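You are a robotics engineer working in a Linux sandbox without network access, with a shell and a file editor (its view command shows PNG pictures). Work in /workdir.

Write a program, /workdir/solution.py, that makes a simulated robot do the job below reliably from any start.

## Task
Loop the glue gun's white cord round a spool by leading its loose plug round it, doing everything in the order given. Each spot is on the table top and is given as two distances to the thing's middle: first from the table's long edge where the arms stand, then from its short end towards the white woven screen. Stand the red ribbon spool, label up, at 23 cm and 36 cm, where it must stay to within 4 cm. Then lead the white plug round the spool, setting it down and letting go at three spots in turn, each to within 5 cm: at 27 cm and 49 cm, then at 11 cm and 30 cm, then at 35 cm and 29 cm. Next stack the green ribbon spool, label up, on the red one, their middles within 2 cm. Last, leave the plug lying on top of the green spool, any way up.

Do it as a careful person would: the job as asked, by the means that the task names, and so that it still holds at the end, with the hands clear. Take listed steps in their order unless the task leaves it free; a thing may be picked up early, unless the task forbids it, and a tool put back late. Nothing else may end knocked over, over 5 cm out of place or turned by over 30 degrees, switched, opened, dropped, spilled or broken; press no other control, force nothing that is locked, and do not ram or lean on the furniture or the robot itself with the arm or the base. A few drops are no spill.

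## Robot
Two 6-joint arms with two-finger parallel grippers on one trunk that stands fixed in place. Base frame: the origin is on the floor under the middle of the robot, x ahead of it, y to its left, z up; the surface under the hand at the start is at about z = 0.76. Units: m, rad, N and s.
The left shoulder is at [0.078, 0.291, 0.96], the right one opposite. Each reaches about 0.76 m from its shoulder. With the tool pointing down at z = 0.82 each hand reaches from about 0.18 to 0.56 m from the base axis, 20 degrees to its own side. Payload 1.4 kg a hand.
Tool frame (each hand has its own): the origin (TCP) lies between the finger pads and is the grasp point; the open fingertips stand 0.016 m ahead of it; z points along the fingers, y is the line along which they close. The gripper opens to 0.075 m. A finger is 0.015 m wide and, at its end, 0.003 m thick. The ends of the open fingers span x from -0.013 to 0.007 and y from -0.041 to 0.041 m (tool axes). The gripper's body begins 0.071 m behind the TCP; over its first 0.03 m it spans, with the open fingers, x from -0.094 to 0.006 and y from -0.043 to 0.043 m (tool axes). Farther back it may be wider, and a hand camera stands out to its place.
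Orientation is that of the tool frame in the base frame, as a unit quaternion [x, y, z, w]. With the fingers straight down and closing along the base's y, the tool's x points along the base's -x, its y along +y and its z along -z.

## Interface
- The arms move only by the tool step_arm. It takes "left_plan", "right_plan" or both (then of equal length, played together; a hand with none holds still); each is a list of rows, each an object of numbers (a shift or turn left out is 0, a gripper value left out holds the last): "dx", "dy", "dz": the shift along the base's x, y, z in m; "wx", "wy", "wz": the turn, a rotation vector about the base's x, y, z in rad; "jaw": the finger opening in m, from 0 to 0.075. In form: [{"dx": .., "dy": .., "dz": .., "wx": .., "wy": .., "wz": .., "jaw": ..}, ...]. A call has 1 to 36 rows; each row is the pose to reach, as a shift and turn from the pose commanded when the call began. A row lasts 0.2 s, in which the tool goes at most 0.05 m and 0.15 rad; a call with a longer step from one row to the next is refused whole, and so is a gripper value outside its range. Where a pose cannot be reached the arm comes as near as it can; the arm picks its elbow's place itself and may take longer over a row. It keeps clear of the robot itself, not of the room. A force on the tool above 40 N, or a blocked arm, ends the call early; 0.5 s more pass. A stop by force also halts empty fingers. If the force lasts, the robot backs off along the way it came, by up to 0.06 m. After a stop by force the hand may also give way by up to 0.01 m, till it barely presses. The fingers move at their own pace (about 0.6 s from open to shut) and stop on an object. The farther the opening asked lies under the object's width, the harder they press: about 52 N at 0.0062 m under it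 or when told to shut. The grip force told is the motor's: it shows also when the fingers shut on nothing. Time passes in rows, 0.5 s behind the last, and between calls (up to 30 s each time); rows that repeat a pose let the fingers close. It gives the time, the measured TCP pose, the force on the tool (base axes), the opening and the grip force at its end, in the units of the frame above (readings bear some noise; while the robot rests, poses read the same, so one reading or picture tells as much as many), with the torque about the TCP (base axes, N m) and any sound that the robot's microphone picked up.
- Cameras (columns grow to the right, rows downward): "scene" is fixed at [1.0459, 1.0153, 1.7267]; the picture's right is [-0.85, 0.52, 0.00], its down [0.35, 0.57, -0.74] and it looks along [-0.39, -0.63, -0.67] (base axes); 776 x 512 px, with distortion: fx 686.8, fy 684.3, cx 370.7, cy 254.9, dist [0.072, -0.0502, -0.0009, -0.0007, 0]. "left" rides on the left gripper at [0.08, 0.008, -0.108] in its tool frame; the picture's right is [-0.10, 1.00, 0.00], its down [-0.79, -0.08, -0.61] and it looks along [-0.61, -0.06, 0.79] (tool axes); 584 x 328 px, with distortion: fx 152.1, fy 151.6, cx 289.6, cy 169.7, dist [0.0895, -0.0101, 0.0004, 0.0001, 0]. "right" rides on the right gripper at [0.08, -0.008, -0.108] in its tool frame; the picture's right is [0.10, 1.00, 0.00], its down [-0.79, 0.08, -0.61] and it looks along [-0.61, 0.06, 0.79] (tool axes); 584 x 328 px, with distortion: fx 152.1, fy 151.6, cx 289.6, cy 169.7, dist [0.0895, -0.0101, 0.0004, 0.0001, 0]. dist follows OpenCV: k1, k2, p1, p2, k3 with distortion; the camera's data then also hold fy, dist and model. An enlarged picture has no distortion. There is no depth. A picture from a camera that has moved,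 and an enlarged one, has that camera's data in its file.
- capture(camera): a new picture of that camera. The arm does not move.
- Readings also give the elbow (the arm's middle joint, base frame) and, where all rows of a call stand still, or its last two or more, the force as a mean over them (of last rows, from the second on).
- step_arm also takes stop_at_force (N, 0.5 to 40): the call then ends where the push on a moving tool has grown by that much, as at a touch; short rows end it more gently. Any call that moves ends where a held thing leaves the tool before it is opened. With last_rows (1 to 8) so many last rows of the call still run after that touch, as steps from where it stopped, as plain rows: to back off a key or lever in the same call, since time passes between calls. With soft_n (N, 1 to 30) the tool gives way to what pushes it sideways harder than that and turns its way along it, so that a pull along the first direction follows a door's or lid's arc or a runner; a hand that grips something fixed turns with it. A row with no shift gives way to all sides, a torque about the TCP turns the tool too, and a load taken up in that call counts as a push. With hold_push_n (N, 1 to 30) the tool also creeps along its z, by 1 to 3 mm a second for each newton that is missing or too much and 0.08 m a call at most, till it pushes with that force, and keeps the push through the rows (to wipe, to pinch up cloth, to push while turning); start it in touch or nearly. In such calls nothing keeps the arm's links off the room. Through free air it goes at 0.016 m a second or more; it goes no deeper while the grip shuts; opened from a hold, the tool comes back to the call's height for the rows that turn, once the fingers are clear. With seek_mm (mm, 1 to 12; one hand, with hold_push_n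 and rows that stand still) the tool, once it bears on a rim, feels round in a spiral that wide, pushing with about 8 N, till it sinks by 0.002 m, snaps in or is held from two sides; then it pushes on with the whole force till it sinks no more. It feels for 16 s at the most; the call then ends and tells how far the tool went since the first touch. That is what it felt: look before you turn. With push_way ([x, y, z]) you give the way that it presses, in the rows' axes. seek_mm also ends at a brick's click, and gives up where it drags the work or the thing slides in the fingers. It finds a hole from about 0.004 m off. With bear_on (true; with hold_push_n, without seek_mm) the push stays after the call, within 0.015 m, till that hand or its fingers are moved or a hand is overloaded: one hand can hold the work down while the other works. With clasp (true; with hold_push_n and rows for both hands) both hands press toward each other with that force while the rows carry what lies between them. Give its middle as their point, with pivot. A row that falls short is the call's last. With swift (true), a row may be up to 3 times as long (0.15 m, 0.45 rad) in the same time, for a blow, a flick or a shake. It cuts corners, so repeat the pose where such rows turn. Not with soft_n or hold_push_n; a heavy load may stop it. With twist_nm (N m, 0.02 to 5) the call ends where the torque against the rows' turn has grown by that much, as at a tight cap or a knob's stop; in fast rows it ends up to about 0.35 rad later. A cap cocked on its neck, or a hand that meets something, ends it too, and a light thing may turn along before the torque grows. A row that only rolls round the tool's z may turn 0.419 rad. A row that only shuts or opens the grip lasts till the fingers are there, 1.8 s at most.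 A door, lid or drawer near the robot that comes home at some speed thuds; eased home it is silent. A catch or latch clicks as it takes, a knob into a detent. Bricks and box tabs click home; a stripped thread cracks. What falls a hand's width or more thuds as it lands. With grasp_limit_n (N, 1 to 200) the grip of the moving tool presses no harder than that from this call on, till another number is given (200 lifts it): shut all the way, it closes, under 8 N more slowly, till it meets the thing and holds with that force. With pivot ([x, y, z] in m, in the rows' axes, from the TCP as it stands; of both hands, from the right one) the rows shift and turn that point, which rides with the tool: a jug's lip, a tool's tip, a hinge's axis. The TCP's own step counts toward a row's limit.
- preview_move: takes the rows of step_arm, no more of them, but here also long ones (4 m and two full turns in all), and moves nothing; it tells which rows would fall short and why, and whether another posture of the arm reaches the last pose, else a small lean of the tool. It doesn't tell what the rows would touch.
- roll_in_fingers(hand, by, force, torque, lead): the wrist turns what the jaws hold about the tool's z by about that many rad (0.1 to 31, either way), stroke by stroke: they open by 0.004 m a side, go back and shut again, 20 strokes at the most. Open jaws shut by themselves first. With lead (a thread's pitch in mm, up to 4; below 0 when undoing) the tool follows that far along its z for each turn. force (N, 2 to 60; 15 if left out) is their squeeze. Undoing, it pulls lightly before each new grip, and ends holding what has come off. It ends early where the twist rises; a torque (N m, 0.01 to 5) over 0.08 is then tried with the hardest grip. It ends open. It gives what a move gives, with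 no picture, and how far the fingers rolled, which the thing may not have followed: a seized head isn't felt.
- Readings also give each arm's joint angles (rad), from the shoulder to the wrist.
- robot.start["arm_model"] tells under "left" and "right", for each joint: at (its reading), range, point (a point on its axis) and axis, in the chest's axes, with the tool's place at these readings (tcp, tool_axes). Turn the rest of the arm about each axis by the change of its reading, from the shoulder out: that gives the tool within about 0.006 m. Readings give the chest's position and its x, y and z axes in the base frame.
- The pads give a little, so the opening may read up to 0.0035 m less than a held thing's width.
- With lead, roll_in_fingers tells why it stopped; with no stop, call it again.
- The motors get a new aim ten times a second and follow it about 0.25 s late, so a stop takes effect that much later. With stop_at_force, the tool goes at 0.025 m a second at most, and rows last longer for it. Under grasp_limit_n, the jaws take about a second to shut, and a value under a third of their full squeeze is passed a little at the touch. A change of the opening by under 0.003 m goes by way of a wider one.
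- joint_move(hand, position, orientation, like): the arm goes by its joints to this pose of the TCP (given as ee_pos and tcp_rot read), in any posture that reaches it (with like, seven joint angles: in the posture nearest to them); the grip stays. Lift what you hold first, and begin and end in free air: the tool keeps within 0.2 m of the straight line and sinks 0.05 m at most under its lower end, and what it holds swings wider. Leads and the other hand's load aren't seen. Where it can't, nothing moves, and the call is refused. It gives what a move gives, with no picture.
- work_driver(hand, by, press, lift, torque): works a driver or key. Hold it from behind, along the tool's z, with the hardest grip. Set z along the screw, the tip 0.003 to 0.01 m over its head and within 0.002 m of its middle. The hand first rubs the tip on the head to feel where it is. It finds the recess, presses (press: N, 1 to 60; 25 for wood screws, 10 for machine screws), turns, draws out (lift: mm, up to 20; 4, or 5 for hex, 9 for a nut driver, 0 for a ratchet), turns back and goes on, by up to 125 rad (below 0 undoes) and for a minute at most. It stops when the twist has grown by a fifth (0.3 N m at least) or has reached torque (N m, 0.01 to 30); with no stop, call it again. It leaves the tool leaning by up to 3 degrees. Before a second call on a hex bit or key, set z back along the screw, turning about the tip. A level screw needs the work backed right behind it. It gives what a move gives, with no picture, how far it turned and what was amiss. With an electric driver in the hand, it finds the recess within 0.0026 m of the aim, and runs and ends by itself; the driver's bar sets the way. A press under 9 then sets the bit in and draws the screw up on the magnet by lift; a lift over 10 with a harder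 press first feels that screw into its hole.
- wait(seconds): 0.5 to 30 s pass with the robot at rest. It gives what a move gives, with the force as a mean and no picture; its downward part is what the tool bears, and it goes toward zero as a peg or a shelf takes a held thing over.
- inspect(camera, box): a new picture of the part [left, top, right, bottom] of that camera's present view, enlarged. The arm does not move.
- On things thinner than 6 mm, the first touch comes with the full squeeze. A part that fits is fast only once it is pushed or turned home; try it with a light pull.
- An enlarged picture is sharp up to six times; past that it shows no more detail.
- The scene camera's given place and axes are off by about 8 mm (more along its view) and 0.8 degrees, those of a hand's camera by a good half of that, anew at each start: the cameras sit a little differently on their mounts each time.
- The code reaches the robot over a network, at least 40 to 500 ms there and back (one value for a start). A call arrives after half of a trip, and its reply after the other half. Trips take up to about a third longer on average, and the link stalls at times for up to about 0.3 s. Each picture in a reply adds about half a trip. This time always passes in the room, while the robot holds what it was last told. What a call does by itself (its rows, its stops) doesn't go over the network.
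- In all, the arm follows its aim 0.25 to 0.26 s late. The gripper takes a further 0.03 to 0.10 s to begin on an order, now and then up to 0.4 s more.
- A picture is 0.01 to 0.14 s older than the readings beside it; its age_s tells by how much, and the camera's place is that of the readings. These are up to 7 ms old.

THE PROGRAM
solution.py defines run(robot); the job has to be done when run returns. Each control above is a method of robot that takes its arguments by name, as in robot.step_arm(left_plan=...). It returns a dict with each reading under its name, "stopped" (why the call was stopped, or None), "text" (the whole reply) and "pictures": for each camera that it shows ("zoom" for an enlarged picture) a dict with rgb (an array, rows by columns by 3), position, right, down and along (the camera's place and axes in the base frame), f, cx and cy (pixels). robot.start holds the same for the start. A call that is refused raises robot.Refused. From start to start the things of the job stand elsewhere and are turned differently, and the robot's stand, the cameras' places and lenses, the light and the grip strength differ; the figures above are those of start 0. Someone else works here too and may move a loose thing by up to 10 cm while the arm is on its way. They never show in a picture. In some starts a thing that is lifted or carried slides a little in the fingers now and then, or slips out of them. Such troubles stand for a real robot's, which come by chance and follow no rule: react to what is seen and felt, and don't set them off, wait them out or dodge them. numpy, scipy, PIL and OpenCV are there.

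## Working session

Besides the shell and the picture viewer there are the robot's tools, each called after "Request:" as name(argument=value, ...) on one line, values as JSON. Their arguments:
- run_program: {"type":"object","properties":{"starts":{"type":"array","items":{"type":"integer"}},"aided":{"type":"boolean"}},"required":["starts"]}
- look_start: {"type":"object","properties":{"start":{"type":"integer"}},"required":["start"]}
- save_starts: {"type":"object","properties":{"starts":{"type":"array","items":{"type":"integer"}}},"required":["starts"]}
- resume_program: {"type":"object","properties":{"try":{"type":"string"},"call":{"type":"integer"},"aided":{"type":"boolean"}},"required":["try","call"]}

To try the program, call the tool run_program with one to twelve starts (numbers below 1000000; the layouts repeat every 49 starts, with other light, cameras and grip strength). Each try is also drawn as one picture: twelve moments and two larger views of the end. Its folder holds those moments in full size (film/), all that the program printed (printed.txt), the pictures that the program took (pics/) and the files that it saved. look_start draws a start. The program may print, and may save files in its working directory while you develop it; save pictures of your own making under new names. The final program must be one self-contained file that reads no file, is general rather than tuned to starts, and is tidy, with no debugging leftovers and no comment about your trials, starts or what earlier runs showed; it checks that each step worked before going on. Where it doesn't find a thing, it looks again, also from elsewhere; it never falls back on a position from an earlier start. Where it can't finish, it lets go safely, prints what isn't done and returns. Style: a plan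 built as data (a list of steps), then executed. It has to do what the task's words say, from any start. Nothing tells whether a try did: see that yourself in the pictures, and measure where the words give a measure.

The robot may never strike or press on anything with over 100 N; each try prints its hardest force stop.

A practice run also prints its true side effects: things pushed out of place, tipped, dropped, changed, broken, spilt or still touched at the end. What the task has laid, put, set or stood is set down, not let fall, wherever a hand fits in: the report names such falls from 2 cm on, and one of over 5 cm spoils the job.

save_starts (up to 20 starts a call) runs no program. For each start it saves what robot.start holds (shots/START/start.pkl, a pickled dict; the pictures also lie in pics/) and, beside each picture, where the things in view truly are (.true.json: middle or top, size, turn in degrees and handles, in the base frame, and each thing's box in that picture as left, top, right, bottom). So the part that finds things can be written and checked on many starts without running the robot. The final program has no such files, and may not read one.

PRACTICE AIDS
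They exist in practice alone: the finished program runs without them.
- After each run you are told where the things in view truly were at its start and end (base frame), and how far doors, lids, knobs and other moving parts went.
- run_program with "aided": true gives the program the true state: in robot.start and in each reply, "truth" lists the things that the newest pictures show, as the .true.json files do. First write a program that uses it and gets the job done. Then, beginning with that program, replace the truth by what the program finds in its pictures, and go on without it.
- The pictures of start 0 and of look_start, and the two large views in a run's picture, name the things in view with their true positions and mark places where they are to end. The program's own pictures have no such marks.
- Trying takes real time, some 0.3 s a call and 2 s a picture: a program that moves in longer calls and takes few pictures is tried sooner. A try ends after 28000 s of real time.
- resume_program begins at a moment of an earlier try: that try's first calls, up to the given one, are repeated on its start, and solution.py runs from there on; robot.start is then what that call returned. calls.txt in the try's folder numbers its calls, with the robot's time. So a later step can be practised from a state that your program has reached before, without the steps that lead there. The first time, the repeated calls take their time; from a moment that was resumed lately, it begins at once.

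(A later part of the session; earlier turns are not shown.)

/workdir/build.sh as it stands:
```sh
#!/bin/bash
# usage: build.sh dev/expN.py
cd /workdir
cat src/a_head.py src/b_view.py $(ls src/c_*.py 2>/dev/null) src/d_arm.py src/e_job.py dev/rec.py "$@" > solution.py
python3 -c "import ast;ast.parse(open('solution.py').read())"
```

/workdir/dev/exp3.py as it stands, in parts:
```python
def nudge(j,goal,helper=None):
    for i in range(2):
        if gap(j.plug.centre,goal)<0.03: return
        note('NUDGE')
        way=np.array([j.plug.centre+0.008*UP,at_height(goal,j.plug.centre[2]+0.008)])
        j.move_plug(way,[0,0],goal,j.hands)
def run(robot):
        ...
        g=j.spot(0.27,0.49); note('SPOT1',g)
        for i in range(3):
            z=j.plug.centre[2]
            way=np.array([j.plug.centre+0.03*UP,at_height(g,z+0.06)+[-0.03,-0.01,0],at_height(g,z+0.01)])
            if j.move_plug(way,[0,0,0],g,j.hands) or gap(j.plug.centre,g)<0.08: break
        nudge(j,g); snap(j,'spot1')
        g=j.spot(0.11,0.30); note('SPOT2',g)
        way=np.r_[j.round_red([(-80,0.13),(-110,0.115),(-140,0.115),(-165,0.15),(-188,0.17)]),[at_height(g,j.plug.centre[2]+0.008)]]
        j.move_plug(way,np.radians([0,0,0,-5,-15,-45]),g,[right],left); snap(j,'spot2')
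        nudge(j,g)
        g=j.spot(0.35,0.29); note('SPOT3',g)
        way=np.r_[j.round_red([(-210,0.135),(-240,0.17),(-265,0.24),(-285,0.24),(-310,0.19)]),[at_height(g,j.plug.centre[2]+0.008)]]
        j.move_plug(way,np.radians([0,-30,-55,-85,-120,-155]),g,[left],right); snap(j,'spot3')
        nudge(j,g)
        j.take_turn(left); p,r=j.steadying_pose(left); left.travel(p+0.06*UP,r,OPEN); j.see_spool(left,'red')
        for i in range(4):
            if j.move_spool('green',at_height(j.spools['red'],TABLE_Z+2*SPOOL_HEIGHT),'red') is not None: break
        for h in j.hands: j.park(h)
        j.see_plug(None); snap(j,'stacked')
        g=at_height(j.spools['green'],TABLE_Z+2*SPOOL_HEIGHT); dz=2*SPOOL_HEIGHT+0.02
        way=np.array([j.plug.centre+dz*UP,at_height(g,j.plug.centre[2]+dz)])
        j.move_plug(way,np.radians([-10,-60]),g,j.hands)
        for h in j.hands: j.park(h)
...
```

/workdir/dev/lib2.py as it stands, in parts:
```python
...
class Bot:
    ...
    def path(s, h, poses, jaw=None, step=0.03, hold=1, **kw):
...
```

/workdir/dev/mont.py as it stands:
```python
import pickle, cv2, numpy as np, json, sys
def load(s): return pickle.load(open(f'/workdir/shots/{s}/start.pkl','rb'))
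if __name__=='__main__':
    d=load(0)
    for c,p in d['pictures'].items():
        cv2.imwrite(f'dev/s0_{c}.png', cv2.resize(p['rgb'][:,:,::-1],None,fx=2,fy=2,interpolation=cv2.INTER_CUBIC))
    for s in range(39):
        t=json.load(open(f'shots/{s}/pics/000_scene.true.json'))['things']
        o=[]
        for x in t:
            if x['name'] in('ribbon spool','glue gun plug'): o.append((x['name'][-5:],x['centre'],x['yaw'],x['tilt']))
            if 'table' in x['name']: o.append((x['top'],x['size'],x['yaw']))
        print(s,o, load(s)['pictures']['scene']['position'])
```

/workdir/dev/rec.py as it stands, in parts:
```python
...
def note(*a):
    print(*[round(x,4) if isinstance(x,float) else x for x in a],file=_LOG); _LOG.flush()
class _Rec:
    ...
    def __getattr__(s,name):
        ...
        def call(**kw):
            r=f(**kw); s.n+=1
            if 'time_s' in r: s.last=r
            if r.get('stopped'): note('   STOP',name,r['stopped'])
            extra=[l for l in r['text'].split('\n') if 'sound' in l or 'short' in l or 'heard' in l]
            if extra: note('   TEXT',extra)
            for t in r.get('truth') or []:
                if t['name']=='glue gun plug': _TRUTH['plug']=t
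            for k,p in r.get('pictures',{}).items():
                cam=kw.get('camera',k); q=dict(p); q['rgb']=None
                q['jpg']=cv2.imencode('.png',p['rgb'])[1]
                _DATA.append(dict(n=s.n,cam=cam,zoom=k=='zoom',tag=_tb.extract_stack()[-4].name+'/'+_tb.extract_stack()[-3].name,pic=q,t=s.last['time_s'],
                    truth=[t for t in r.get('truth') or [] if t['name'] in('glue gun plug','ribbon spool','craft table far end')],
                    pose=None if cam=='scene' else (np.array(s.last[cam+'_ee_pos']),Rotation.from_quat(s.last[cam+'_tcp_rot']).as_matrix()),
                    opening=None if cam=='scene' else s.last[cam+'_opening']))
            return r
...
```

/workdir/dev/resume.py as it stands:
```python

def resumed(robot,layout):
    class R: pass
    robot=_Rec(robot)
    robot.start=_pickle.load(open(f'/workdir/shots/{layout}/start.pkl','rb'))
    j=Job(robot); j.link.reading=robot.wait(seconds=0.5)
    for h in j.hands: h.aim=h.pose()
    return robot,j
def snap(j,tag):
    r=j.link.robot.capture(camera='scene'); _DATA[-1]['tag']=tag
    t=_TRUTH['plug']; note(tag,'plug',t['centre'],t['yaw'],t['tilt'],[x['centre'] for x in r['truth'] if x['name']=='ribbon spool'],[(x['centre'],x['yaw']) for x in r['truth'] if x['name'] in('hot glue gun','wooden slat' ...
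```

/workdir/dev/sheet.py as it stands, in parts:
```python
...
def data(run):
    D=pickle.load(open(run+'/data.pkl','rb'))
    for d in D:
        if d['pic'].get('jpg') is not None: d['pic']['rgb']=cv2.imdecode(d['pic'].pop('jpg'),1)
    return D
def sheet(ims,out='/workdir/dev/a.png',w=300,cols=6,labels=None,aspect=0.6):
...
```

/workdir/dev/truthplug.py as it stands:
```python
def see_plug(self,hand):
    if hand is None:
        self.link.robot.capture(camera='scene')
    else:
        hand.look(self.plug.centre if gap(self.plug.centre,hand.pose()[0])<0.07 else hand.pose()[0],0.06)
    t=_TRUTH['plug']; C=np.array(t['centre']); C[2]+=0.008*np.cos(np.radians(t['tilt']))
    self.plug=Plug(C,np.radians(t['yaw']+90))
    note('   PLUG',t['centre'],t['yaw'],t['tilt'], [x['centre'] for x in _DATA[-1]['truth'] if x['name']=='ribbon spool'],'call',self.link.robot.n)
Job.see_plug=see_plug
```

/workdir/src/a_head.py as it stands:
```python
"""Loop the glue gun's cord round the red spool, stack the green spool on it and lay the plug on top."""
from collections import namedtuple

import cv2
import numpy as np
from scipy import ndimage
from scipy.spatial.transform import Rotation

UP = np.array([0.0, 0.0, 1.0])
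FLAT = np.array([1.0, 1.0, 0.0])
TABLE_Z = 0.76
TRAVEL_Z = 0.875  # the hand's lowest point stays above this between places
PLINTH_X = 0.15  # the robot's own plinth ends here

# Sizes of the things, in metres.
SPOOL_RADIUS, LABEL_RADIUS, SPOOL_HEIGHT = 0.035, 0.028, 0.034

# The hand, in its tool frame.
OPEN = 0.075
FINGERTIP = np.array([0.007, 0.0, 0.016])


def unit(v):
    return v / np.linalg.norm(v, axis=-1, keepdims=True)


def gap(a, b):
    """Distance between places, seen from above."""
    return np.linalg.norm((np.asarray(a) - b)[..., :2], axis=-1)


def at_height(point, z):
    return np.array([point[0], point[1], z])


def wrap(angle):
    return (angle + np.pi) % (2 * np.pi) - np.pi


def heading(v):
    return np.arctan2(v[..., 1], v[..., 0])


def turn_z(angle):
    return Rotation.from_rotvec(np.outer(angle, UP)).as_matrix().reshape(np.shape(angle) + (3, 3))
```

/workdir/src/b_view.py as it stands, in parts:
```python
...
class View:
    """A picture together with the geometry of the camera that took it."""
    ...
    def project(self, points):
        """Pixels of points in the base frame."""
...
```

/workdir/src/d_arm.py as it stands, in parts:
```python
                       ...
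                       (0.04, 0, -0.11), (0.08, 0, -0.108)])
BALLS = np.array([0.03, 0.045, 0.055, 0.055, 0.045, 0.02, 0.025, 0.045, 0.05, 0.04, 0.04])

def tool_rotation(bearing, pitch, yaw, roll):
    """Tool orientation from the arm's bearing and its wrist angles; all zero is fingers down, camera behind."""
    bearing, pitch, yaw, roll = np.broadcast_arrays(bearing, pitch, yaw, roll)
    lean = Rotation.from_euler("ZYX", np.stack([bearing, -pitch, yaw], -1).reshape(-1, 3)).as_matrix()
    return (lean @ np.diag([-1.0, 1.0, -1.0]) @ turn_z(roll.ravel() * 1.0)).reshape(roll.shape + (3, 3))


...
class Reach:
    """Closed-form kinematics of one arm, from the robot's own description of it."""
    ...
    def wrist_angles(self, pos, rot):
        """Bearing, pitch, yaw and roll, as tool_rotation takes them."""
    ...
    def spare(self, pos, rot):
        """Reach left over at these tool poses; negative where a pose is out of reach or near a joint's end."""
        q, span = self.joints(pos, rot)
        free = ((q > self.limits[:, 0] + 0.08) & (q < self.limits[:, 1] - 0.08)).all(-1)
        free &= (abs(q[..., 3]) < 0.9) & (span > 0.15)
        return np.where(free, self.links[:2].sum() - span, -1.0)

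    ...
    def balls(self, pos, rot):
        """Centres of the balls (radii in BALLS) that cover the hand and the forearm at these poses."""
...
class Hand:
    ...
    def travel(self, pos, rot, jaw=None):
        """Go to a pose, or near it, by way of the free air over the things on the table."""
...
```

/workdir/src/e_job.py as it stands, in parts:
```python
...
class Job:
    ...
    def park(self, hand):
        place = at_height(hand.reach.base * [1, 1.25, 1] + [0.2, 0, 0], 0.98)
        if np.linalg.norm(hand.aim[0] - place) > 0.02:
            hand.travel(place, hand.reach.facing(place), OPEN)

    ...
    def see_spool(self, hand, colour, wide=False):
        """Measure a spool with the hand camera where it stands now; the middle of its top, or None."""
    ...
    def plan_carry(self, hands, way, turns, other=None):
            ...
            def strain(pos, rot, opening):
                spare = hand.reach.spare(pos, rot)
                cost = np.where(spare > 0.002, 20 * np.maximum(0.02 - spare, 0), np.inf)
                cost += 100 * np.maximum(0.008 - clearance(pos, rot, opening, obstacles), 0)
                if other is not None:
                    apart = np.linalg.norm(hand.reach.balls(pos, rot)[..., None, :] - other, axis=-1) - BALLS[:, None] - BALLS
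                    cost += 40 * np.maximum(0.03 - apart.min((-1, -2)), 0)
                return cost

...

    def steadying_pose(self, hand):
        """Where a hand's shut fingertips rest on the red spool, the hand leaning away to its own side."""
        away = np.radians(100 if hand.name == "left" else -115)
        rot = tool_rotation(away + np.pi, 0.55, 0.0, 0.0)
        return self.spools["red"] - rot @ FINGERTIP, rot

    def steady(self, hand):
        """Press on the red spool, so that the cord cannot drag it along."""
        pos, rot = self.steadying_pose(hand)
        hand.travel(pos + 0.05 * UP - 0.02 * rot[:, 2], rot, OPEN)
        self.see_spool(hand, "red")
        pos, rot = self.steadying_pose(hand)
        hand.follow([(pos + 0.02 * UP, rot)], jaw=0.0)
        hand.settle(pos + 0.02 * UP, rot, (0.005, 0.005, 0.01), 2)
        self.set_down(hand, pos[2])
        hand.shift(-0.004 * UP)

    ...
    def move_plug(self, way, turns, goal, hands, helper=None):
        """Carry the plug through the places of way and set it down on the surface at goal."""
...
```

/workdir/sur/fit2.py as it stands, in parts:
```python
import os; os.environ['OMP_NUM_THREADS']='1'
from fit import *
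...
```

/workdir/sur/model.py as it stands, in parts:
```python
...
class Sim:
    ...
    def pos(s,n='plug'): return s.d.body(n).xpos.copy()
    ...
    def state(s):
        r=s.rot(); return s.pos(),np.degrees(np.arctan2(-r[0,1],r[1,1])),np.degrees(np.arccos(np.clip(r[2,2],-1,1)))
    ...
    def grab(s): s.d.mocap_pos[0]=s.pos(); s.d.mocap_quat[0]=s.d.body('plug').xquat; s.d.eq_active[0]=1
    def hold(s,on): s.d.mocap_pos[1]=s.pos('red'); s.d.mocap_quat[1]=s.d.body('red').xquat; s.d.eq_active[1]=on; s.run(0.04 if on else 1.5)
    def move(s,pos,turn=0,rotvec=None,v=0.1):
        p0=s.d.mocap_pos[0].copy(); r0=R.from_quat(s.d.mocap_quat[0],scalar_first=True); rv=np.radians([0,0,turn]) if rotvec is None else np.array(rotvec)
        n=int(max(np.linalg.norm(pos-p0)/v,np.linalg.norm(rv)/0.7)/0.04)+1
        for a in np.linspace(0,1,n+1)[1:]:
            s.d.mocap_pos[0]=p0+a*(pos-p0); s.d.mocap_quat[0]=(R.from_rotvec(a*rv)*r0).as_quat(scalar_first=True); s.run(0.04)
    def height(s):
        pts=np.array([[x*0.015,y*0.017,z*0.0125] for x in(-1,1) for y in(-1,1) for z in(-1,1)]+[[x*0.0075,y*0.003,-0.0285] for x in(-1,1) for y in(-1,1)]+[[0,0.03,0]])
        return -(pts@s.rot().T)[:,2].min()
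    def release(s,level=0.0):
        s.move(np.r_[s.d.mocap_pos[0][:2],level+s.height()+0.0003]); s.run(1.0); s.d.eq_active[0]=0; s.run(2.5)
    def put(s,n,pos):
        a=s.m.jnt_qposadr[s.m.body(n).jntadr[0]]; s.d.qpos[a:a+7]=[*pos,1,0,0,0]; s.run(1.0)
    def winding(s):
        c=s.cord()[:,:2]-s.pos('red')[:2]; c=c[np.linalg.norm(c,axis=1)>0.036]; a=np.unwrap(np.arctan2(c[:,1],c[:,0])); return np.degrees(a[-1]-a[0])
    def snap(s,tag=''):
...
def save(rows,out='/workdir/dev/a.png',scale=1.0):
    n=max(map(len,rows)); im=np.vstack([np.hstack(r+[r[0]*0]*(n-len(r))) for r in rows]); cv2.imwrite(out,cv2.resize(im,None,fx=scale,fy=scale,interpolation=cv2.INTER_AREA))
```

View /workdir/dev/a.png

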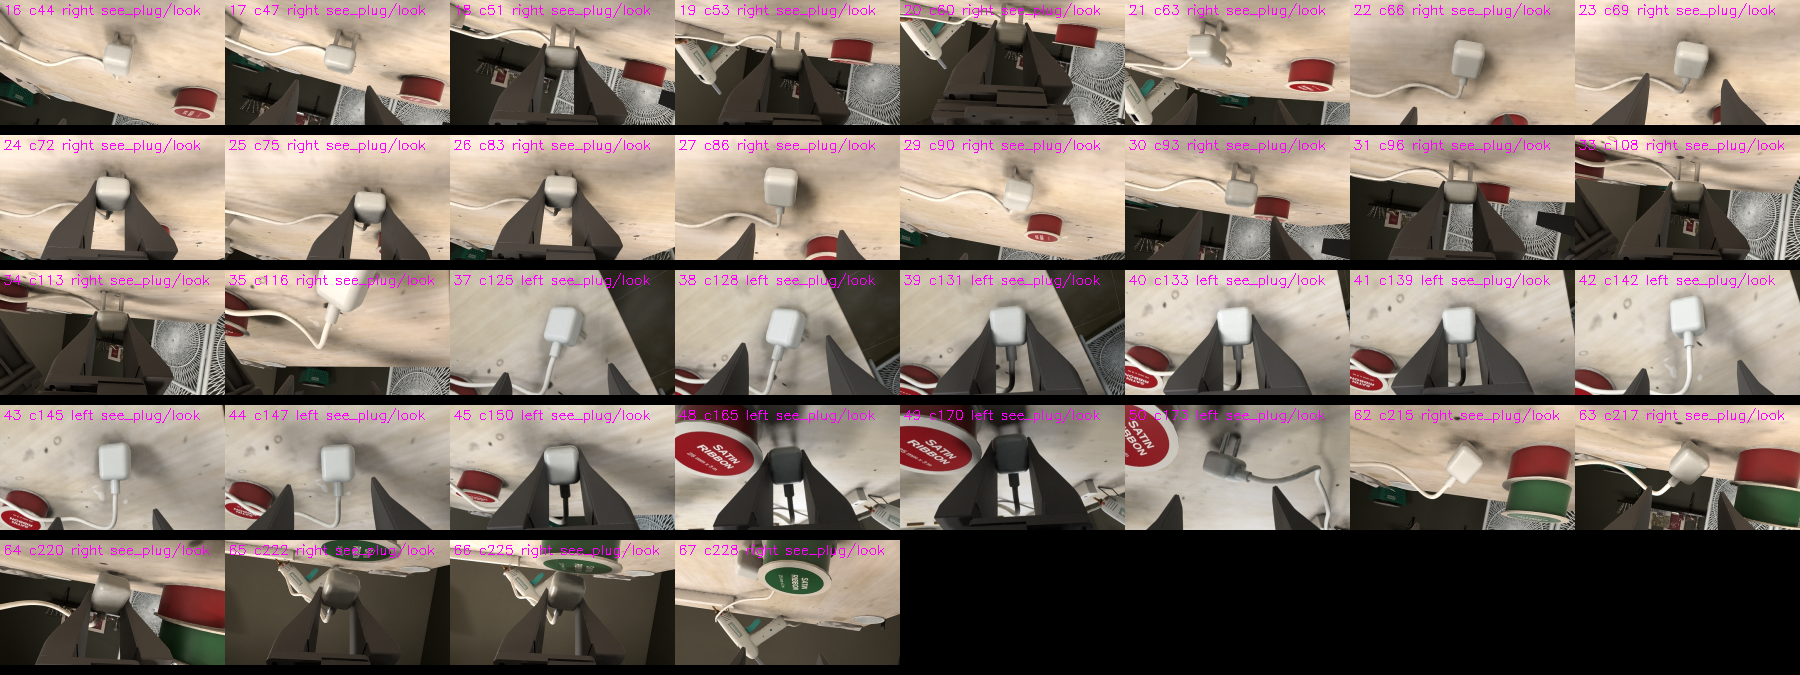

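```bash
cd /workdir && cat > dev/exp5.py <<'EOF'
def run(robot):
    j=Job(robot); L,Rr=j.hands; rng=np.random.default_rng(0); out=[]
    for h in j.hands: j.park(h)
    def rows(h,way):
        return [dict(zip(("dx","dy","dz","wx","wy","wz"),np.r_[p-h.aim[0],Rotation.from_matrix(r@h.aim[1].T).as_rotvec()].tolist())) for p,r in way]
    def ways(h,a,b,n):
        a0,a1=h.reach.wrist_angles(*a),h.reach.wrist_angles(*b)
        return [(a[0]+t*(b[0]-a[0]),tool_rotation(*(a0+t*(a1-a0)))) for t in np.linspace(0,1,n+1)[1:]]
    while len(out)<330:
        c=np.array([rng.uniform(0.33,0.5),rng.uniform(0,0.14),0.81]); W=[]
        body=len(out)>=250
        ang=rng.uniform(0.6,2.9); d=np.array([np.cos(ang),np.sin(ang),0])
        for h,sg in((L,1),(Rr,-1)):
            end=c+sg*0.02*d+UP*rng.uniform(0,0.03); st=end+sg*0.16*unit(d+[0,0.7,0])
            if body:
                if (len(out)%2)==(h is L): W.append([h.aim]*36); continue
                st=np.array([0.36,rng.uniform(-0.15,0.2),rng.uniform(0.8,0.92)]); end=st-[0.24,0,0]
            r=tool_rotation(heading(end-h.reach.base),rng.uniform(-0.2,0.9),rng.uniform(-0.6,0.6),rng.uniform(-1.8,1.8))
            W.append(ways(h,h.aim,(st,r),6)+ways(h,(st,r),(end,r),30))
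        if any((h.reach.spare(np.array([p for p,_ in w[5:]]),np.array([r for _,r in w[5:]]))<0.005).any() for h,w in zip(j.hands,W)): continue
        try: t=robot.preview_move(left_plan=rows(L,W[0]),right_plan=rows(Rr,W[1]))['text']
        except robot.Refused as e: t='REF '+str(e)
        out.append((W,t))
    _pickle.dump(out,open('probe.pkl','wb'))
EOF
./build.sh dev/exp5.py
```

```text
(no output)
```

Request:
run_program(starts=[0], aided=true)

```text
start 0: the program ran to its end; ended at 39 s after 334 calls; force stops 0; side effects: none; picture: runs/015_start0/film.png
truly, at the start (base frame, m): ribbon spool middle [0.499, -0.042, 0.777], turned 89.0 degrees; craft table far end top [0.55, 0.23, 0.76], turned 0.0 degrees; glue gun plug middle [0.61, -0.019, 0.78], turned 156.0 degrees; craft table top [0.66, -0.5, 0.76], turned 0.0 degrees; ribbon spool middle [0.334, -0.108, 0.777], turned 39.0 degrees; small wooden block middle [0.33, -0.33, 0.765], turned 0.0 degrees; craft adhesive tube middle [0.52, -0.23, 0.771], turned 90.0 degrees; small wooden block middle [0.25, -0.33, 0.765], turned 0.0 degrees; small wooden block middle [0.41, -0.33, 0.765], turned 0.0 degrees; adhesive tube cap middle [0.582, -0.23, 0.779], turned 90.0 degrees; wooden plaque middle [0.55, -0.33, 0.767], turned 0.0 degrees; small wooden block middle [0.45, -0.41, 0.765], turned 0.0 degrees; candle holder middle [0.318, -0.506, 0.822], turned 0.0 degrees; round glass plate middle [0.32, -0.51, 0.762], turned 0.0 degrees; wooden slat middle [0.723, -0.13, 0.773], turned 90.0 degrees
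truly, at the end (base frame, m): ribbon spool middle [0.499, -0.042, 0.777], turned 89.0 degrees; craft table far end top [0.55, 0.23, 0.76], turned 0.0 degrees; glue gun plug middle [0.61, -0.019, 0.78], turned 156.0 degrees; craft table top [0.66, -0.5, 0.76], turned 0.0 degrees; ribbon spool middle [0.334, -0.108, 0.777], turned 39.0 degrees; candle holder middle [0.318, -0.506, 0.822], turned 0.0 degrees; small wooden block middle [0.25, -0.33, 0.765], turned 0.0 degrees; small wooden block middle [0.33, -0.33, 0.765], turned 0.0 degrees; small wooden block middle [0.41, -0.33, 0.765], turned 0.0 degrees; round glass plate middle [0.32, -0.51, 0.762], turned 0.0 degrees; small wooden block middle [0.45, -0.41, 0.765], turned 0.0 degrees; craft adhesive tube middle [0.52, -0.23, 0.771], turned 90.0 degrees; wooden plaque middle [0.55, -0.33, 0.767], turned 0.0 degrees; square base board middle [0.545, -0.47, 0.766], turned 0.0 degrees; adhesive tube cap middle [0.582, -0.23, 0.779], turned 90.0 degrees; paint brush middle [0.562, -0.6, 0.767], turned -17.0 degrees
```

```bash
cd /workdir && python3 -c "
import pickle
o=pickle.load(open('runs/015_start0/probe.pkl','rb'))
for i in (0,1,2,251,252): print(o[i][1][:420]); print()
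"; cat sur/fit2.out
```

```text
every row is in reach

right hand would fall short: row 5, 6, 7, 8, 9, 10, 11, 12, 13, 14, 15, 16, 17, 18, 19, 20, 21, 22, 23, 24, 25, 26, 27, 28, 29, 30, 31, 32, 33, 34, 35, 36 (row 5: the arm would meet the robot's body; short by 0.031 m and 0.209 rad; another posture of the arm reaches the last pose)

every row is in reach

right hand would fall short: row 35, 36 (row 35: the arm would meet the robot's body; short by 0.009 m and 0.0 rad; no clear posture reaches the last pose from here; it does with the tool turned by [-0.157, 0.14, 0.157] rad about the base axes)

left hand would fall short: row 26, 27, 28, 29, 30, 31, 32, 33, 34, 35, 36 (row 26: the arm would meet the robot's body; short by 0.004 m and 0.0 rad; no clear posture reaches the last pose from here)
```

```bash
cd /workdir && cat > dev/t.py <<'EOF'
from mont import *
import re,collections
for f in ('a_head','b_view','d_arm'): exec(open(f'/workdir/src/{f}.py').read())
np.set_printoptions(precision=3,suppress=True,linewidth=200)
st=load(0); RR={n:Reach(st['arm_model'][n],np.array(st['chest position'])) for n in('left','right')}
o=pickle.load(open('../runs/015_start0/probe.pkl','rb'))
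C=collections.Counter(); body=[]; arm=[]
for n,(W,t) in enumerate(o):
    ms=re.findall(r'(left|right) hand would fall short: row (\d+)[^(]*\(row \d+: ([^;]*);',t)
    C[(n>=250,tuple(m[2][:40] for m in ms))]+=1
    for h,r,why in ms:
        r=int(r)-1; w=W[h=='right']; p,rot=w[r]
        if 'body' in why and r>6: body.append((h,p,rot))
        if 'other' in why and r>6:
            a,b=RR['left'].balls(*W[0][r]),RR['right'].balls(*W[1][r]); d=np.linalg.norm(a[:,None]-b,axis=-1)-BALLS[:,None]-BALLS
            arm.append((round(d.min(),3),)+tuple(map(int,np.unravel_index(d.argmin(),d.shape))))
for k,v in C.items(): print(v,k)
print(sorted(arm))
for h,p,rot in body[:45]:
    b=RR[h].balls(p,rot); i=(b[:,0]-BALLS).argmin(); print(h[0],i,b[i],round(b[i,0]-BALLS[i],3),end=' | ')
EOF
cd dev; python3 t.py
```

```text
187 (False, ())
8 (False, ("the arm would meet the robot's body",))
55 (False, ('the arm would meet the other arm',))
55 (True, ("the arm would meet the robot's body",))
22 (True, ())
2 (True, ('joint 6 at its end (1 is at the shoulder',))
1 (True, ('joint 4 at its end (1 is at the shoulder',))
[(np.float64(-0.089), 2, 2), (np.float64(-0.087), 2, 2), (np.float64(-0.073), 3, 2), (np.float64(-0.064), 2, 2), (np.float64(-0.064), 6, 3), (np.float64(-0.06), 2, 2), (np.float64(-0.06), 3, 2), (np.float64(-0.057), 2, 3), (np.float64(-0.056), 2, 3), (np.float64(-0.055), 2, 3), (np.float64(-0.052), 3, 2), (np.float64(-0.051), 2, 3), (np.float64(-0.049), 2, 2), (np.float64(-0.046), 2, 6), (np.float64(-0.046), 6, 2), (np.float64(-0.045), 3, 2), (np.float64(-0.044), 1, 2), (np.float64(-0.044), 2, 2), (np.float64(-0.042), 6, 2), (np.float64(-0.041), 2, 2), (np.float64(-0.036), 6, 4), (np.float64(-0.035), 3, 2), (np.float64(-0.034), 2, 6), (np.float64(-0.033), 2, 3), (np.float64(-0.033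), 2, 6), (np.float64(-0.033), 3, 2), (np.float64(-0.032), 2, 2), (np.float64(-0.032), 3, 1), (np.float64(-0.032), 6, 2), (np.float64(-0.031), 3, 2), (np.float64(-0.031), 6, 3), (np.float64(-0.027), 3, 2), (np.float64(-0.027), 4, 2), (np.float64(-0.026), 2, 1), (np.float64(-0.026), 6, 5), (np.float64(-0.023), 2, 1), (np.float64(-0.022), 1, 2), (np.float64(-0.021), 3, 2), (np.float64(-0.02), 3, 2), (np.float64(-0.016), 2, 2), (np.float64(-0.013), 2, 2), (np.float64(-0.011), 2, 2), (np.float64(-0.01), 2, 7), (np.float64(-0.009), 2, 3), (np.float64(-0.008), 2, 2), (np.float64(-0.005), 7, 2), (np.float64(-0.002), 3, 3), (np.float64(-0.001), 2, 2), (np.float64(0.0), 2, 3), (np.float64(0.004), 2, 2), (np.float64(0.015), 2, 2), (np.float64(0.015), 3, 3), (np.float64(0.02), 2, 3), (np.float64(0.023), 6, 2), (np.float64(0.029), 6, 2)]
l 10 [0.125 0.156 1.139] 0.085 | r 10 [ 0.    -0.374  1.129] -0.04 | l 10 [0.097 0.146 1.178] 0.057 | l 10 [0.15  0.105 1.155] 0.11 | r 6 [0.108 0.028 0.908] 0.083 | l 6 [ 0.069 -0.128  0.888] 0.044 | l 6 [ 0.1   -0.063  0.926] 0.075 | r 10 [ 0.147 -0.1    1.161] 0.107 | l 10 [0.1   0.19  1.171] 0.06 | r 6 [ 0.147 -0.121  0.939] 0.122 | l 10 [0.157 0.144 1.147] 0.117 | r 10 [ 0.118 -0.146  1.168] 0.078 | l 10 [0.121 0.225 1.184] 0.081 | r 6 [ 0.099 -0.083  0.943] 0.074 | l 10 [0.152 0.086 1.139] 0.112 | l 10 [0.089 0.282 1.187] 0.049 | r 6 [0.06  0.098 0.906] 0.035 | r 6 [0.107 0.049 0.908] 0.082 | l 10 [0.106 0.138 1.161] 0.066 | r 10 [ 0.183 -0.152  1.154] 0.143 | r 10 [ 0.066 -0.224  1.178] 0.026 | l 6 [0.125 0.094 0.993] 0.1 | l 10 [0.118 0.218 1.172] 0.078 | r 10 [ 0.114 -0.221  1.174] 0.074 | r 10 [ 0.159 -0.1    1.151] 0.119 | l 10 [0.18  0.182 1.159] 0.14 | r 10 [ 0.104 -0.243  1.174] 0.064 | l 10 [0.156 0.179 1.15 ] 0.116 | r 10 [ 0.113 -0.2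    1.161] 0.073 | r 10 [ 0.122 -0.145  1.166] 0.082 | l 6 [ 0.058 -0.058  0.924] 0.033 | r 10 [ 0.143 -0.173  1.155] 0.103 | l 6 [0.077 0.098 0.914] 0.052 | l 10 [0.094 0.206 1.17 ] 0.054 | r 6 [ 0.061 -0.076  0.91 ] 0.036 | l 6 [0.069 0.034 0.942] 0.044 | l 10 [0.119 0.123 1.176] 0.079 | r 10 [ 0.116 -0.158  1.185] 0.076 | l 6 [0.115 0.105 0.885] 0.09 | r 6 [0.07  0.042 0.922] 0.045 | l 6 [0.126 0.085 0.994] 0.101 | r 10 [ 0.136 -0.072  1.132] 0.096 | r 10 [ 0.047 -0.319  1.167] 0.007 | l 10 [0.172 0.165 1.154] 0.132 | r 6 [ 0.094 -0.07   0.904] 0.069 | 
```

```bash
sleep 420; cat /workdir/sur/fit2.out; pgrep -f fit2 | wc -l
```

```text
3
```

```bash
cd /workdir/sur && cat > pol.py <<'EOF'
import os; os.environ['OMP_NUM_THREADS']='1'
from model import *
import sys
from multiprocessing import Pool
S1,S2,S3=np.array([0.04,-0.13]),np.array([-0.12,0.06]),np.array([0.12,0.07])
def pol(a,r): return r*np.array([np.cos(np.radians(a)),np.sin(np.radians(a))])
def lead(s,pts,turns,dz=0.008,level=0.0):
    s.grab(); t0=0; z=s.height()
    for p,t in zip(pts,turns):
        s.move(np.r_[p[:2],z+(p[2] if len(p)>2 else dz)],t-t0,v=0.12); t0=t
    y=s.state()[1]; s.release(level); return (s.state()[1]-y+180)%360-180
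def err(s,g): return round(np.linalg.norm(s.pos()[:2]-g)*100,1)
def ontop(s):
    d=s.pos()-s.pos('green'); return bool(np.linalg.norm(d[:2])<0.033 and 0.02<d[2]<0.055 and s.pos('green')[2]>0.045 and np.linalg.norm((s.pos('green')-s.pos('red'))[:2])<0.02)
def basic(a):
    h,kw,o=a
    s=Sim(0.19,-0.11,h+270,**kw); L=[h]
    def nudge(g):
        for i in range(2):
            if err(s,g)>3: lead(s,[g],[0]); L.append(f'n{err(s,g)}')
    lead(s,[np.r_[s.pos()[:2],0.03],np.r_[S1+[-0.03,-0.01],0.06],S1],[0,0,0]); L.append(err(s,S1)); nudge(S1)
    s.hold(1); r=lead(s,o['p2']+[S2],o['t2']); L+=['|',err(s,S2),f'r{r:.0f}']; nudge(S2); s.hold(0); L.append(f'red{s.maxred*100:.1f}'); s.snap(f'h{h}')
    s.hold(1); r=lead(s,o['p3']+[S3],o['t3']); L+=['|',err(s,S3),f'r{r:.0f}']; nudge(S3); s.hold(0); L+=[f'red{s.maxred*100:.1f}',f'w{s.winding():.0f}']; s.snap()
    s.put('green',s.pos('red')+[0,0,0.0345]); g=s.pos('green')[:2]
    r=lead(s,[np.r_[s.pos()[:2],0.085],np.r_[g,0.085]],o['t4'],level=0.068); L+=['|',ontop(s),f'r{r:.0f}',f'red{s.maxred*100:.1f}',f'w{s.winding():.0f}']; s.snap()
    return L,s.frames
H=[-165,-110,-55,0,50,95,150]
def test(f,kw,o,H=H,scale=0.78):
    with Pool(2) as p: r=p.map(f,[(h,kw,o) for h in H],1)
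    for L,_ in r: print(*L)
    save([list(x) for x in zip(*[fr for _,fr in r])],scale=scale)
O=dict(p2=[pol(-110,.115),pol(-140,.115),pol(-165,.15),pol(-188,.17)],t2=[0,0,-5,-15,-45],p3=[pol(-240,.17),pol(-265,.24),pol(-285,.24),pol(-310,.19)],t3=[-30,-55,-85,-120,-155],t4=[-10,-60])
EOF
sleep 500; cat fit2.out
```

```text
[3.46 2.26 9.6 ] {'EI': 0.00189, 'mp': 0.03442, 'ms': 0.01291, 'mu': 0.3072, 'muc': 0.63617, 'deep': 0.24869}
[3.55 2.35 9.66] {'EI': 0.00169, 'mp': 0.03402, 'ms': 0.01581, 'mu': 0.35479, 'muc': 0.67717, 'deep': 0.28127}
[3.6  2.48 9.02] {'EI': 0.00197, 'mp': 0.02538, 'ms': 0.02071, 'mu': 0.50973, 'muc': 0.72712, 'deep': 0.31293}
[3.61 2.4  9.68] {'EI': 0.00191, 'mp': 0.034, 'ms': 0.01494, 'mu': 0.32667, 'muc': 0.67397, 'deep': 0.2828}
[3.67 2.5  9.36] {'EI': 0.00189, 'mp': 0.02397, 'ms': 0.01565, 'mu': 0.45809, 'muc': 0.72845, 'deep': 0.32416}
[3.73 2.49 9.9 ] {'EI': 0.00226, 'mp': 0.03081, 'ms': 0.01372, 'mu': 0.40784, 'muc': 0.76601, 'deep': 0.26929}
[ 3.73  2.46 10.11] {'EI': 0.00153, 'mp': 0.03221, 'ms': 0.01352, 'mu': 0.39824, 'muc': 0.76723, 'deep': 0.30379}
[3.74 2.5  9.95] {'EI': 0.00207, 'mp': 0.02509, 'ms': 0.01565, 'mu': 0.48489, 'muc': 0.67363, 'deep': 0.28031}
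```

```bash
cd /workdir/sur && sed -i 's/^P0=.*/P0=dict(EI=1.9e-3,w=0.03,mp=0.03,ms=0.016,mu=0.35,muc=0.7,mus=0.5,damp=0.15,seg=0.036,pin=0.0065,deep=0.26)/' model.py && time python3 -c "
from pol import *
test(basic,{},O)"
```

```text
-165 5.8 n5.7 n5.8 | 3.6 r-20 n3.5 n3.5 red0.8 | 10.1 r-26 n7.0 n6.9 red2.5 w-307 | False r19 red5.6 w-214
-110 1.1 | 0.1 r-1 red0.0 | 0.1 r-2 red2.3 w-341 | True r18 red2.4 w-264
-55 0.3 | 0.4 r-2 red0.0 | 6.0 r38 n4.0 n3.2 red0.9 w-333 | False r94 red3.0 w-261
0 2.1 | 4.5 r23 n1.3 red0.0 | 2.5 r12 red1.0 w-333 | True r24 red2.9 w-145
50 0.6 | 6.2 r31 n5.9 n6.1 red1.6 | 3.2 r-2 n1.7 red2.3 w-340 | True r17 red3.0 w-184
95 2.7 | 13.4 r65 n13.4 n13.3 red0.1 | 10.5 r25 n13.0 n13.0 red0.1 w-284 | False r46 red1.9 w-231
150 7.3 n7.2 n7.3 | 15.2 r91 n14.9 n14.5 red0.0 | 15.4 r27 n16.7 n15.9 red0.0 w-266 | False r58 red0.4 w-202
real	0m43.568s
user	1m20.823s
sys	0m0.125s
```

View /workdir/dev/a.png

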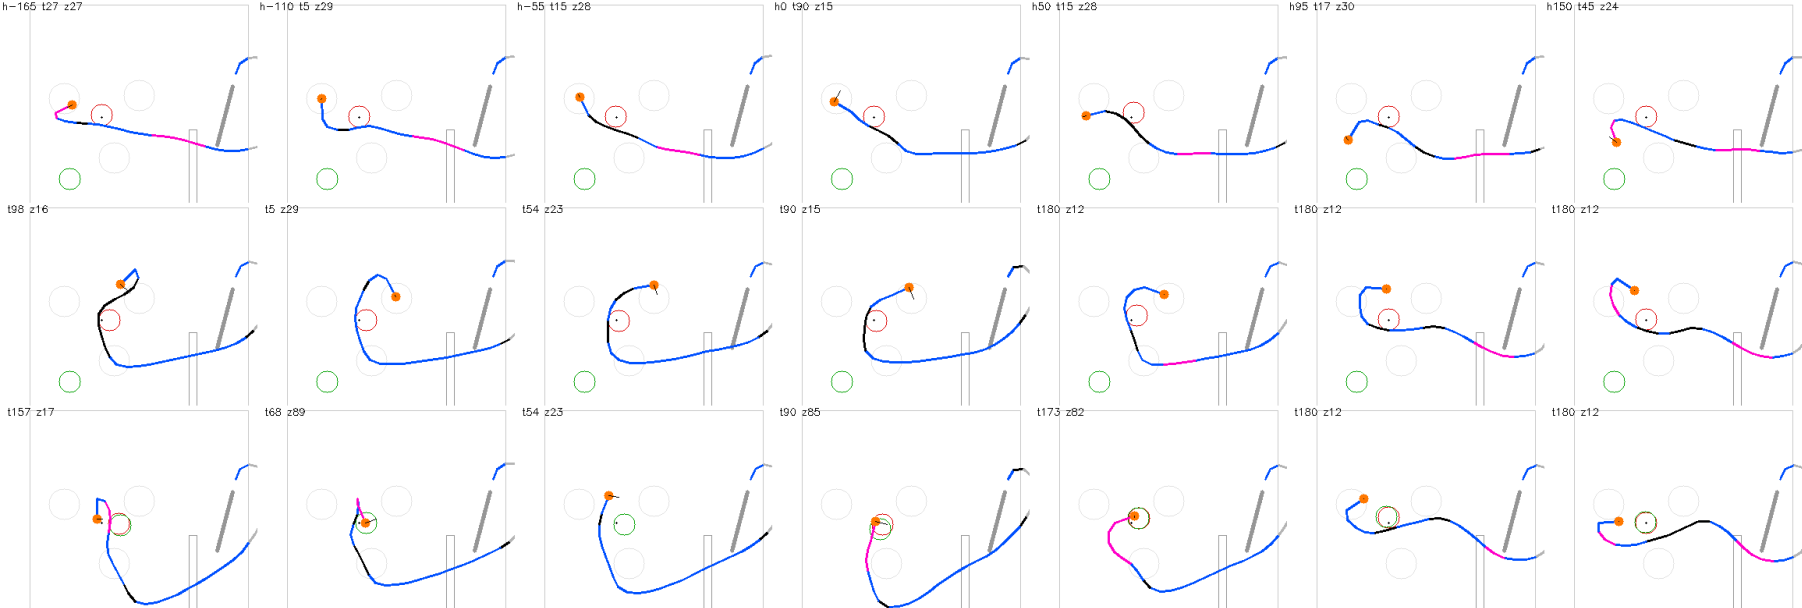

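```bash
cd /workdir && python3 - <<'EOF'
p='src/d_arm.py'; s=open(p).read()
s=s.replace("BALLS = np.array([0.03, 0.045, 0.055, 0.055, 0.045,","BALLS = np.array([0.03, 0.045, 0.08, 0.065, 0.045,")
open(p,'w').write(s)
p='src/e_job.py'; s=open(p).read()
s=s.replace('''                if other is not None:
                    apart = np.linalg.norm(hand.reach.balls(pos, rot)[..., None, :] - other, axis=-1) - BALLS[:, None] - BALLS
                    cost += 40 * np.maximum(0.03 - apart.min((-1, -2)), 0)
''','''                balls = hand.reach.balls(pos, rot)
                cost += 40 * np.maximum(np.minimum(0.13 + BALLS - balls[..., 0], 0.24 - abs(balls[..., 1])), 0).max(-1)
                if other is not None:
                    apart = np.linalg.norm(balls[..., None, :] - other, axis=-1) - BALLS[:, None] - BALLS
                    cost += 40 * np.maximum(0.01 - apart.min((-1, -2)), 0)
''')
s=s.replace("rot = tool_rotation(away + np.pi, 0.55, 0.0, 0.0)","rot = tool_rotation(away + np.pi, lean, 0.0, 0.0)").replace("def steadying_pose(self, hand):","def steadying_pose(self, hand, lean=0.8):")
s=s.replace('''        hand.travel(pos + 0.05 * UP - 0.02 * rot[:, 2], rot, OPEN)
        self.see_spool(hand, "red")
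''','''        hand.travel(pos + 0.04 * UP - 0.08 * rot[:, 2], rot, OPEN)
        self.see_spool(hand, "red")
''')
open(p,'w').write(s)
p='dev/rec.py'; s=open(p).read()
s=s.replace("if extra: note('   TEXT',extra)","if extra: note('   TEXT',extra[0][:10],extra[0][-95:])")
open(p,'w').write(s)
p='dev/exp3.py'; s=open(p).read()
s=s.replace("def nudge(j,goal,helper=None):","def nudge(j,goal,hands=None,helper=None):").replace("j.move_plug(way,[0,0],goal,j.hands)","j.move_plug(way,[0,0],goal,hands or j.hands,helper)").replace("range(2):\n        if gap(j.plug.centre,goal)<0.03","range(1):\n        if gap(j.plug.centre,goal)<0.035")
s=s.replace("snap(j,'spot2')\n        nudge(j,g)","snap(j,'spot2')\n        nudge(j,g,[right],left)").replace("snap(j,'spot3')\n        nudge(j,g)","snap(j,'spot3')\n        nudge(j,g,[left],right)")
s=s.replace("[(-210,0.135),(-240,0.17),(-265,0.24),(-285,0.24),(-310,0.19)]","[(-210,0.135),(-235,0.16),(-260,0.18),(-285,0.185),(-310,0.17)]").replace("[0,-30,-55,-85,-120,-155]","[0,-25,-55,-85,-115,-145]")
s=s.replace("p,r=j.steadying_pose(left)","p,r=j.steadying_pose(left,0.2)")
open(p,'w').write(s)
EOF
./build.sh dev/resume.py dev/truthplug.py dev/exp3.py
cat > dev/brief.py <<'EOF'
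import sys,re,ast,numpy as np
for run in sys.argv[1:]:
    print('==',run); out=[]; L=open(run+'/log.txt').read().split('\n'); txt=0
    for i,l in enumerate(L):
        if l.startswith(('SPOT','NUDGE')): print(*out); out=[re.sub(r' +0\.76 +','',l)]
        elif 'TEXT' in l:
            if not txt: out.append('!'+re.sub(r'.*row \d+: ','',l)[:34])
            txt=1; continue
        elif 'STOP' in l: out.append('!'+l[17:70])
        elif '  opening 0.0 ' in l: out.append('MISS')
        elif '  carried' in l:
            P=[re.match(r' +PLUG (\[.*?\]) (\S+) (\S+) (\[.*\]) call (\d+)',x) for x in L[i+1:i+12]]; P=[p for p in P if p][:2]
            out.append(' => '.join(f'{p[1]} {float(p[2]):.0f}/{p[3]}' for p in P)+f' c{P[0][5]}')
        elif re.match('(spot|stacked|end)',l): out.append('spools '+re.search(r'\d (\[\[.*?\]\])',l)[1].replace(' ',''))
        elif '  plan' in l: out.append(l[7]+'%.1f'%float(l.split()[2])+re.sub(r'[. ]+',' ',l[l.index('['):]))
        txt=0
    print(*out)
EOF
cat > dev/stages.py <<'EOF'
import sys; sys.path.insert(0,'/workdir/dev')
from sheet import *
for f in ('a_head','b_view'): exec(open(f'/workdir/src/{f}.py').read())
ims=[];L=[]; tags=sys.argv[1].split(',')
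for r in sys.argv[2:]:
  D=data(r)
  for t in tags:
    d=[d for d in D if d['cam']=='scene' and d['tag']==t]
    if not d: ims.append(np.zeros((10,10,3))); L.append(''); continue
    d=d[-1]; v=View(d['pic']); c=v.project(np.array([0.55,0.03,0.76])).astype(int)
    ims.append(np.pad(v.rgb,((200,200),(200,200),(0,0)))[c[1]+200-100:c[1]+200+100,c[0]+200-160:c[0]+200+160]); L.append(r[5:]+' '+t)
sheet(ims,w=400,cols=len(tags),labels=L,aspect=0.625)
EOF
```

```text
(no output)
```

Request:
run_program(starts=[0,10,11], aided=true)

```text
start 0: the program ran to its end; ended at 241 s after 181 calls; force stops 0; side effects: none; picture: runs/016_start0/film.png
truly, at the start (base frame, m): ribbon spool middle [0.499, -0.042, 0.777], turned 89.0 degrees; craft table far end top [0.55, 0.23, 0.76], turned 0.0 degrees; glue gun plug middle [0.61, -0.019, 0.78], turned 156.0 degrees; craft table top [0.66, -0.5, 0.76], turned 0.0 degrees; ribbon spool middle [0.334, -0.108, 0.777], turned 39.0 degrees; small wooden block middle [0.33, -0.33, 0.765], turned 0.0 degrees; craft adhesive tube middle [0.52, -0.23, 0.771], turned 90.0 degrees; small wooden block middle [0.25, -0.33, 0.765], turned 0.0 degrees; small wooden block middle [0.41, -0.33, 0.765], turned 0.0 degrees; adhesive tube cap middle [0.582, -0.23, 0.779], turned 90.0 degrees; wooden plaque middle [0.55, -0.33, 0.767], turned 0.0 degrees; small wooden block middle [0.45, -0.41, 0.765], turned 0.0 degrees; candle holder middle [0.318, -0.506, 0.822], turned 0.0 degrees; round glass plate middle [0.32, -0.51, 0.762], turned 0.0 degrees; wooden slat middle [0.723, -0.13, 0.773], turned 90.0 degrees
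truly, at the end (base frame, m): ribbon spool middle [0.504, 0.137, 0.777], turned 51.0 degrees; craft table far end top [0.55, 0.23, 0.76], turned 0.0 degrees; glue gun plug middle [0.542, 0.256, 0.78], turned 87.0 degrees; craft table top [0.66, -0.5, 0.76], turned 0.0 degrees; ribbon spool middle [0.508, 0.132, 0.811], turned 55.0 degrees; candle holder middle [0.318, -0.506, 0.822], turned 0.0 degrees; small wooden block middle [0.25, -0.33, 0.765], turned 0.0 degrees; small wooden block middle [0.33, -0.33, 0.765], turned 0.0 degrees; small wooden block middle [0.41, -0.33, 0.765], turned 0.0 degrees; round glass plate middle [0.32, -0.51, 0.762], turned 0.0 degrees; small wooden block middle [0.45, -0.41, 0.765], turned 0.0 degrees; craft adhesive tube middle [0.52, -0.23, 0.771], turned 90.0 degrees; wooden plaque middle [0.55, -0.33, 0.767], turned 0.0 degrees; square base board middle [0.545, -0.47, 0.766], turned 0.0 degrees; adhesive tube cap middle [0.582, -0.23, 0.779], turned 90.0 degrees; paint brush middle [0.562, -0.6, 0.767], turned -17.0 degrees
truly, parts that move: glue gun stand turns from 0 (shut) to 120 (open) degrees: -0 at the start, -0 to -0 on the way, -0 at the end; loaded glue stick slides from 0 (shut) to 134 (open) mm: 0 at the start, 0 to 0 on the way, 0 at the end; glue gun trigger turns from 0 (shut) to 20 (open) degrees: -0 at the start, -0 to -0 on the way, -0 at the end

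start 10: the program ran to its end; ended at 452 s after 269 calls; force stops 0; side effects: gun plug was dropped, not set down; picture: runs/016_start10/film.png
truly, at the start (base frame, m): ribbon spool middle [0.467, -0.124, 0.777], turned 130.0 degrees; craft table far end top [0.5, 0.18, 0.76], turned 0.0 degrees; glue gun plug middle [0.614, -0.102, 0.78], turned -78.0 degrees; craft table top [0.61, -0.55, 0.76], turned 0.0 degrees; ribbon spool middle [0.331, -0.146, 0.777], turned 69.0 degrees; craft adhesive tube middle [0.47, -0.28, 0.771], turned 90.0 degrees; small wooden block middle [0.36, -0.38, 0.765], turned 0.0 degrees; small wooden block middle [0.28, -0.38, 0.765], turned 0.0 degrees; adhesive tube cap middle [0.532, -0.28, 0.779], turned 90.0 degrees; small wooden block middle [0.2, -0.38, 0.765], turned 0.0 degrees; wooden plaque middle [0.5, -0.38, 0.767], turned 0.0 degrees; small wooden block middle [0.4, -0.46, 0.765], turned 0.0 degrees; candle holder middle [0.268, -0.556, 0.822], turned 0.0 degrees; wooden slat middle [0.673, -0.18, 0.773], turned 90.0 degrees; square base board middle [0.495, -0.52, 0.766], turned 0.0 degrees; round glass plate middle [0.27, -0.56, 0.762], turned 0.0 degrees
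truly, at the end (base frame, m): ribbon spool middle [0.389, 0.04, 0.777], turned 143.0 degrees; craft table far end top [0.5, 0.18, 0.76], turned 0.0 degrees; glue gun plug middle [0.509, 0.114, 0.777], turned -68.0 degrees; craft table top [0.61, -0.55, 0.76], turned 0.0 degrees; ribbon spool middle [0.376, 0.037, 0.811], turned 87.0 degrees; small wooden block middle [0.28, -0.38, 0.765], turned 0.0 degrees; small wooden block middle [0.2, -0.38, 0.765], turned 0.0 degrees; small wooden block middle [0.36, -0.38, 0.765], turned 0.0 degrees; candle holder middle [0.268, -0.556, 0.822], turned 0.0 degrees; small wooden block middle [0.4, -0.46, 0.765], turned 0.0 degrees; round glass plate middle [0.27, -0.56, 0.762], turned 0.0 degrees; craft adhesive tube middle [0.47, -0.28, 0.771], turned 90.0 degrees; wooden plaque middle [0.5, -0.38, 0.767], turned 0.0 degrees; square base board middle [0.495, -0.52, 0.766], turned 0.0 degrees; adhesive tube cap middle [0.532, -0.28, 0.779], turned 90.0 degrees; paint brush middle [0.512, -0.65, 0.767], turned -17.0 degrees
truly, parts that move: loaded glue stick slides from 0 (shut) to 134 (open) mm: 0 at the start, 0 to 0 on the way, 0 at the end; glue gun stand turns from 0 (shut) to 120 (open) degrees: -0 at the start, -0 to -0 on the way, -0 at the end; glue gun trigger turns from 0 (shut) to 20 (open) degrees: -0 at the start, -0 to -0 on the way, -0 at the end

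start 11: the program ran to its end; ended at 368 s after 224 calls; force stops 0; side effects: none; picture: runs/016_start11/film.png
truly, at the start (base frame, m): ribbon spool middle [0.509, -0.083, 0.777], turned -88.0 degrees; craft table far end top [0.6, 0.18, 0.76], turned 0.0 degrees; glue gun plug middle [0.611, -0.067, 0.78], turned 5.0 degrees; craft table top [0.71, -0.55, 0.76], turned 0.0 degrees; ribbon spool middle [0.34, -0.191, 0.777], turned -47.0 degrees; small wooden block middle [0.3, -0.38, 0.765], turned 0.0 degrees; small wooden block middle [0.38, -0.38, 0.765], turned 0.0 degrees; small wooden block middle [0.46, -0.38, 0.765], turned 0.0 degrees; craft adhesive tube middle [0.57, -0.28, 0.771], turned 90.0 degrees; adhesive tube cap middle [0.632, -0.28, 0.779], turned 90.0 degrees; small wooden block middle [0.5, -0.46, 0.765], turned 0.0 degrees; wooden plaque middle [0.6, -0.38, 0.767], turned 0.0 degrees; candle holder middle [0.368, -0.556, 0.822], turned 0.0 degrees; round glass plate middle [0.37, -0.56, 0.762], turned 0.0 degrees
truly, at the end (base frame, m): ribbon spool middle [0.486, 0.063, 0.777], turned -81.0 degrees; craft table far end top [0.6, 0.18, 0.76], turned 0.0 degrees; glue gun plug middle [0.493, 0.058, 0.846], turned -43.0 degrees; craft table top [0.71, -0.55, 0.76], turned 0.0 degrees; ribbon spool middle [0.483, 0.063, 0.811], turned 8.0 degrees; small wooden block middle [0.3, -0.38, 0.765], turned 0.0 degrees; small wooden block middle [0.38, -0.38, 0.765], turned 0.0 degrees; candle holder middle [0.368, -0.556, 0.822], turned 0.0 degrees; small wooden block middle [0.46, -0.38, 0.765], turned 0.0 degrees; round glass plate middle [0.37, -0.56, 0.762], turned 0.0 degrees; small wooden block middle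 [0.5, -0.46, 0.765], turned 0.0 degrees; craft adhesive tube middle [0.57, -0.28, 0.771], turned 90.0 degrees; wooden plaque middle [0.6, -0.38, 0.767], turned 0.0 degrees; square base board middle [0.595, -0.52, 0.766], turned 0.0 degrees; adhesive tube cap middle [0.632, -0.28, 0.779], turned 90.0 degrees
truly, parts that move: glue gun stand turns from 0 (shut) to 120 (open) degrees: -0 at the start, -0 to -0 on the way, -0 at the end; glue gun trigger turns from 0 (shut) to 20 (open) degrees: -0 at the start, -0 to -0 on the way, -0 at the end; loaded glue stick slides from 0 (shut) to 134 (open) mm: 0 at the start, 0 to 0 on the way, 0 at the end; glue gun switch slides from 0 (shut) to 9 (open) mm: 9 at the start, 9 to 9 on the way, 9 at the end
```

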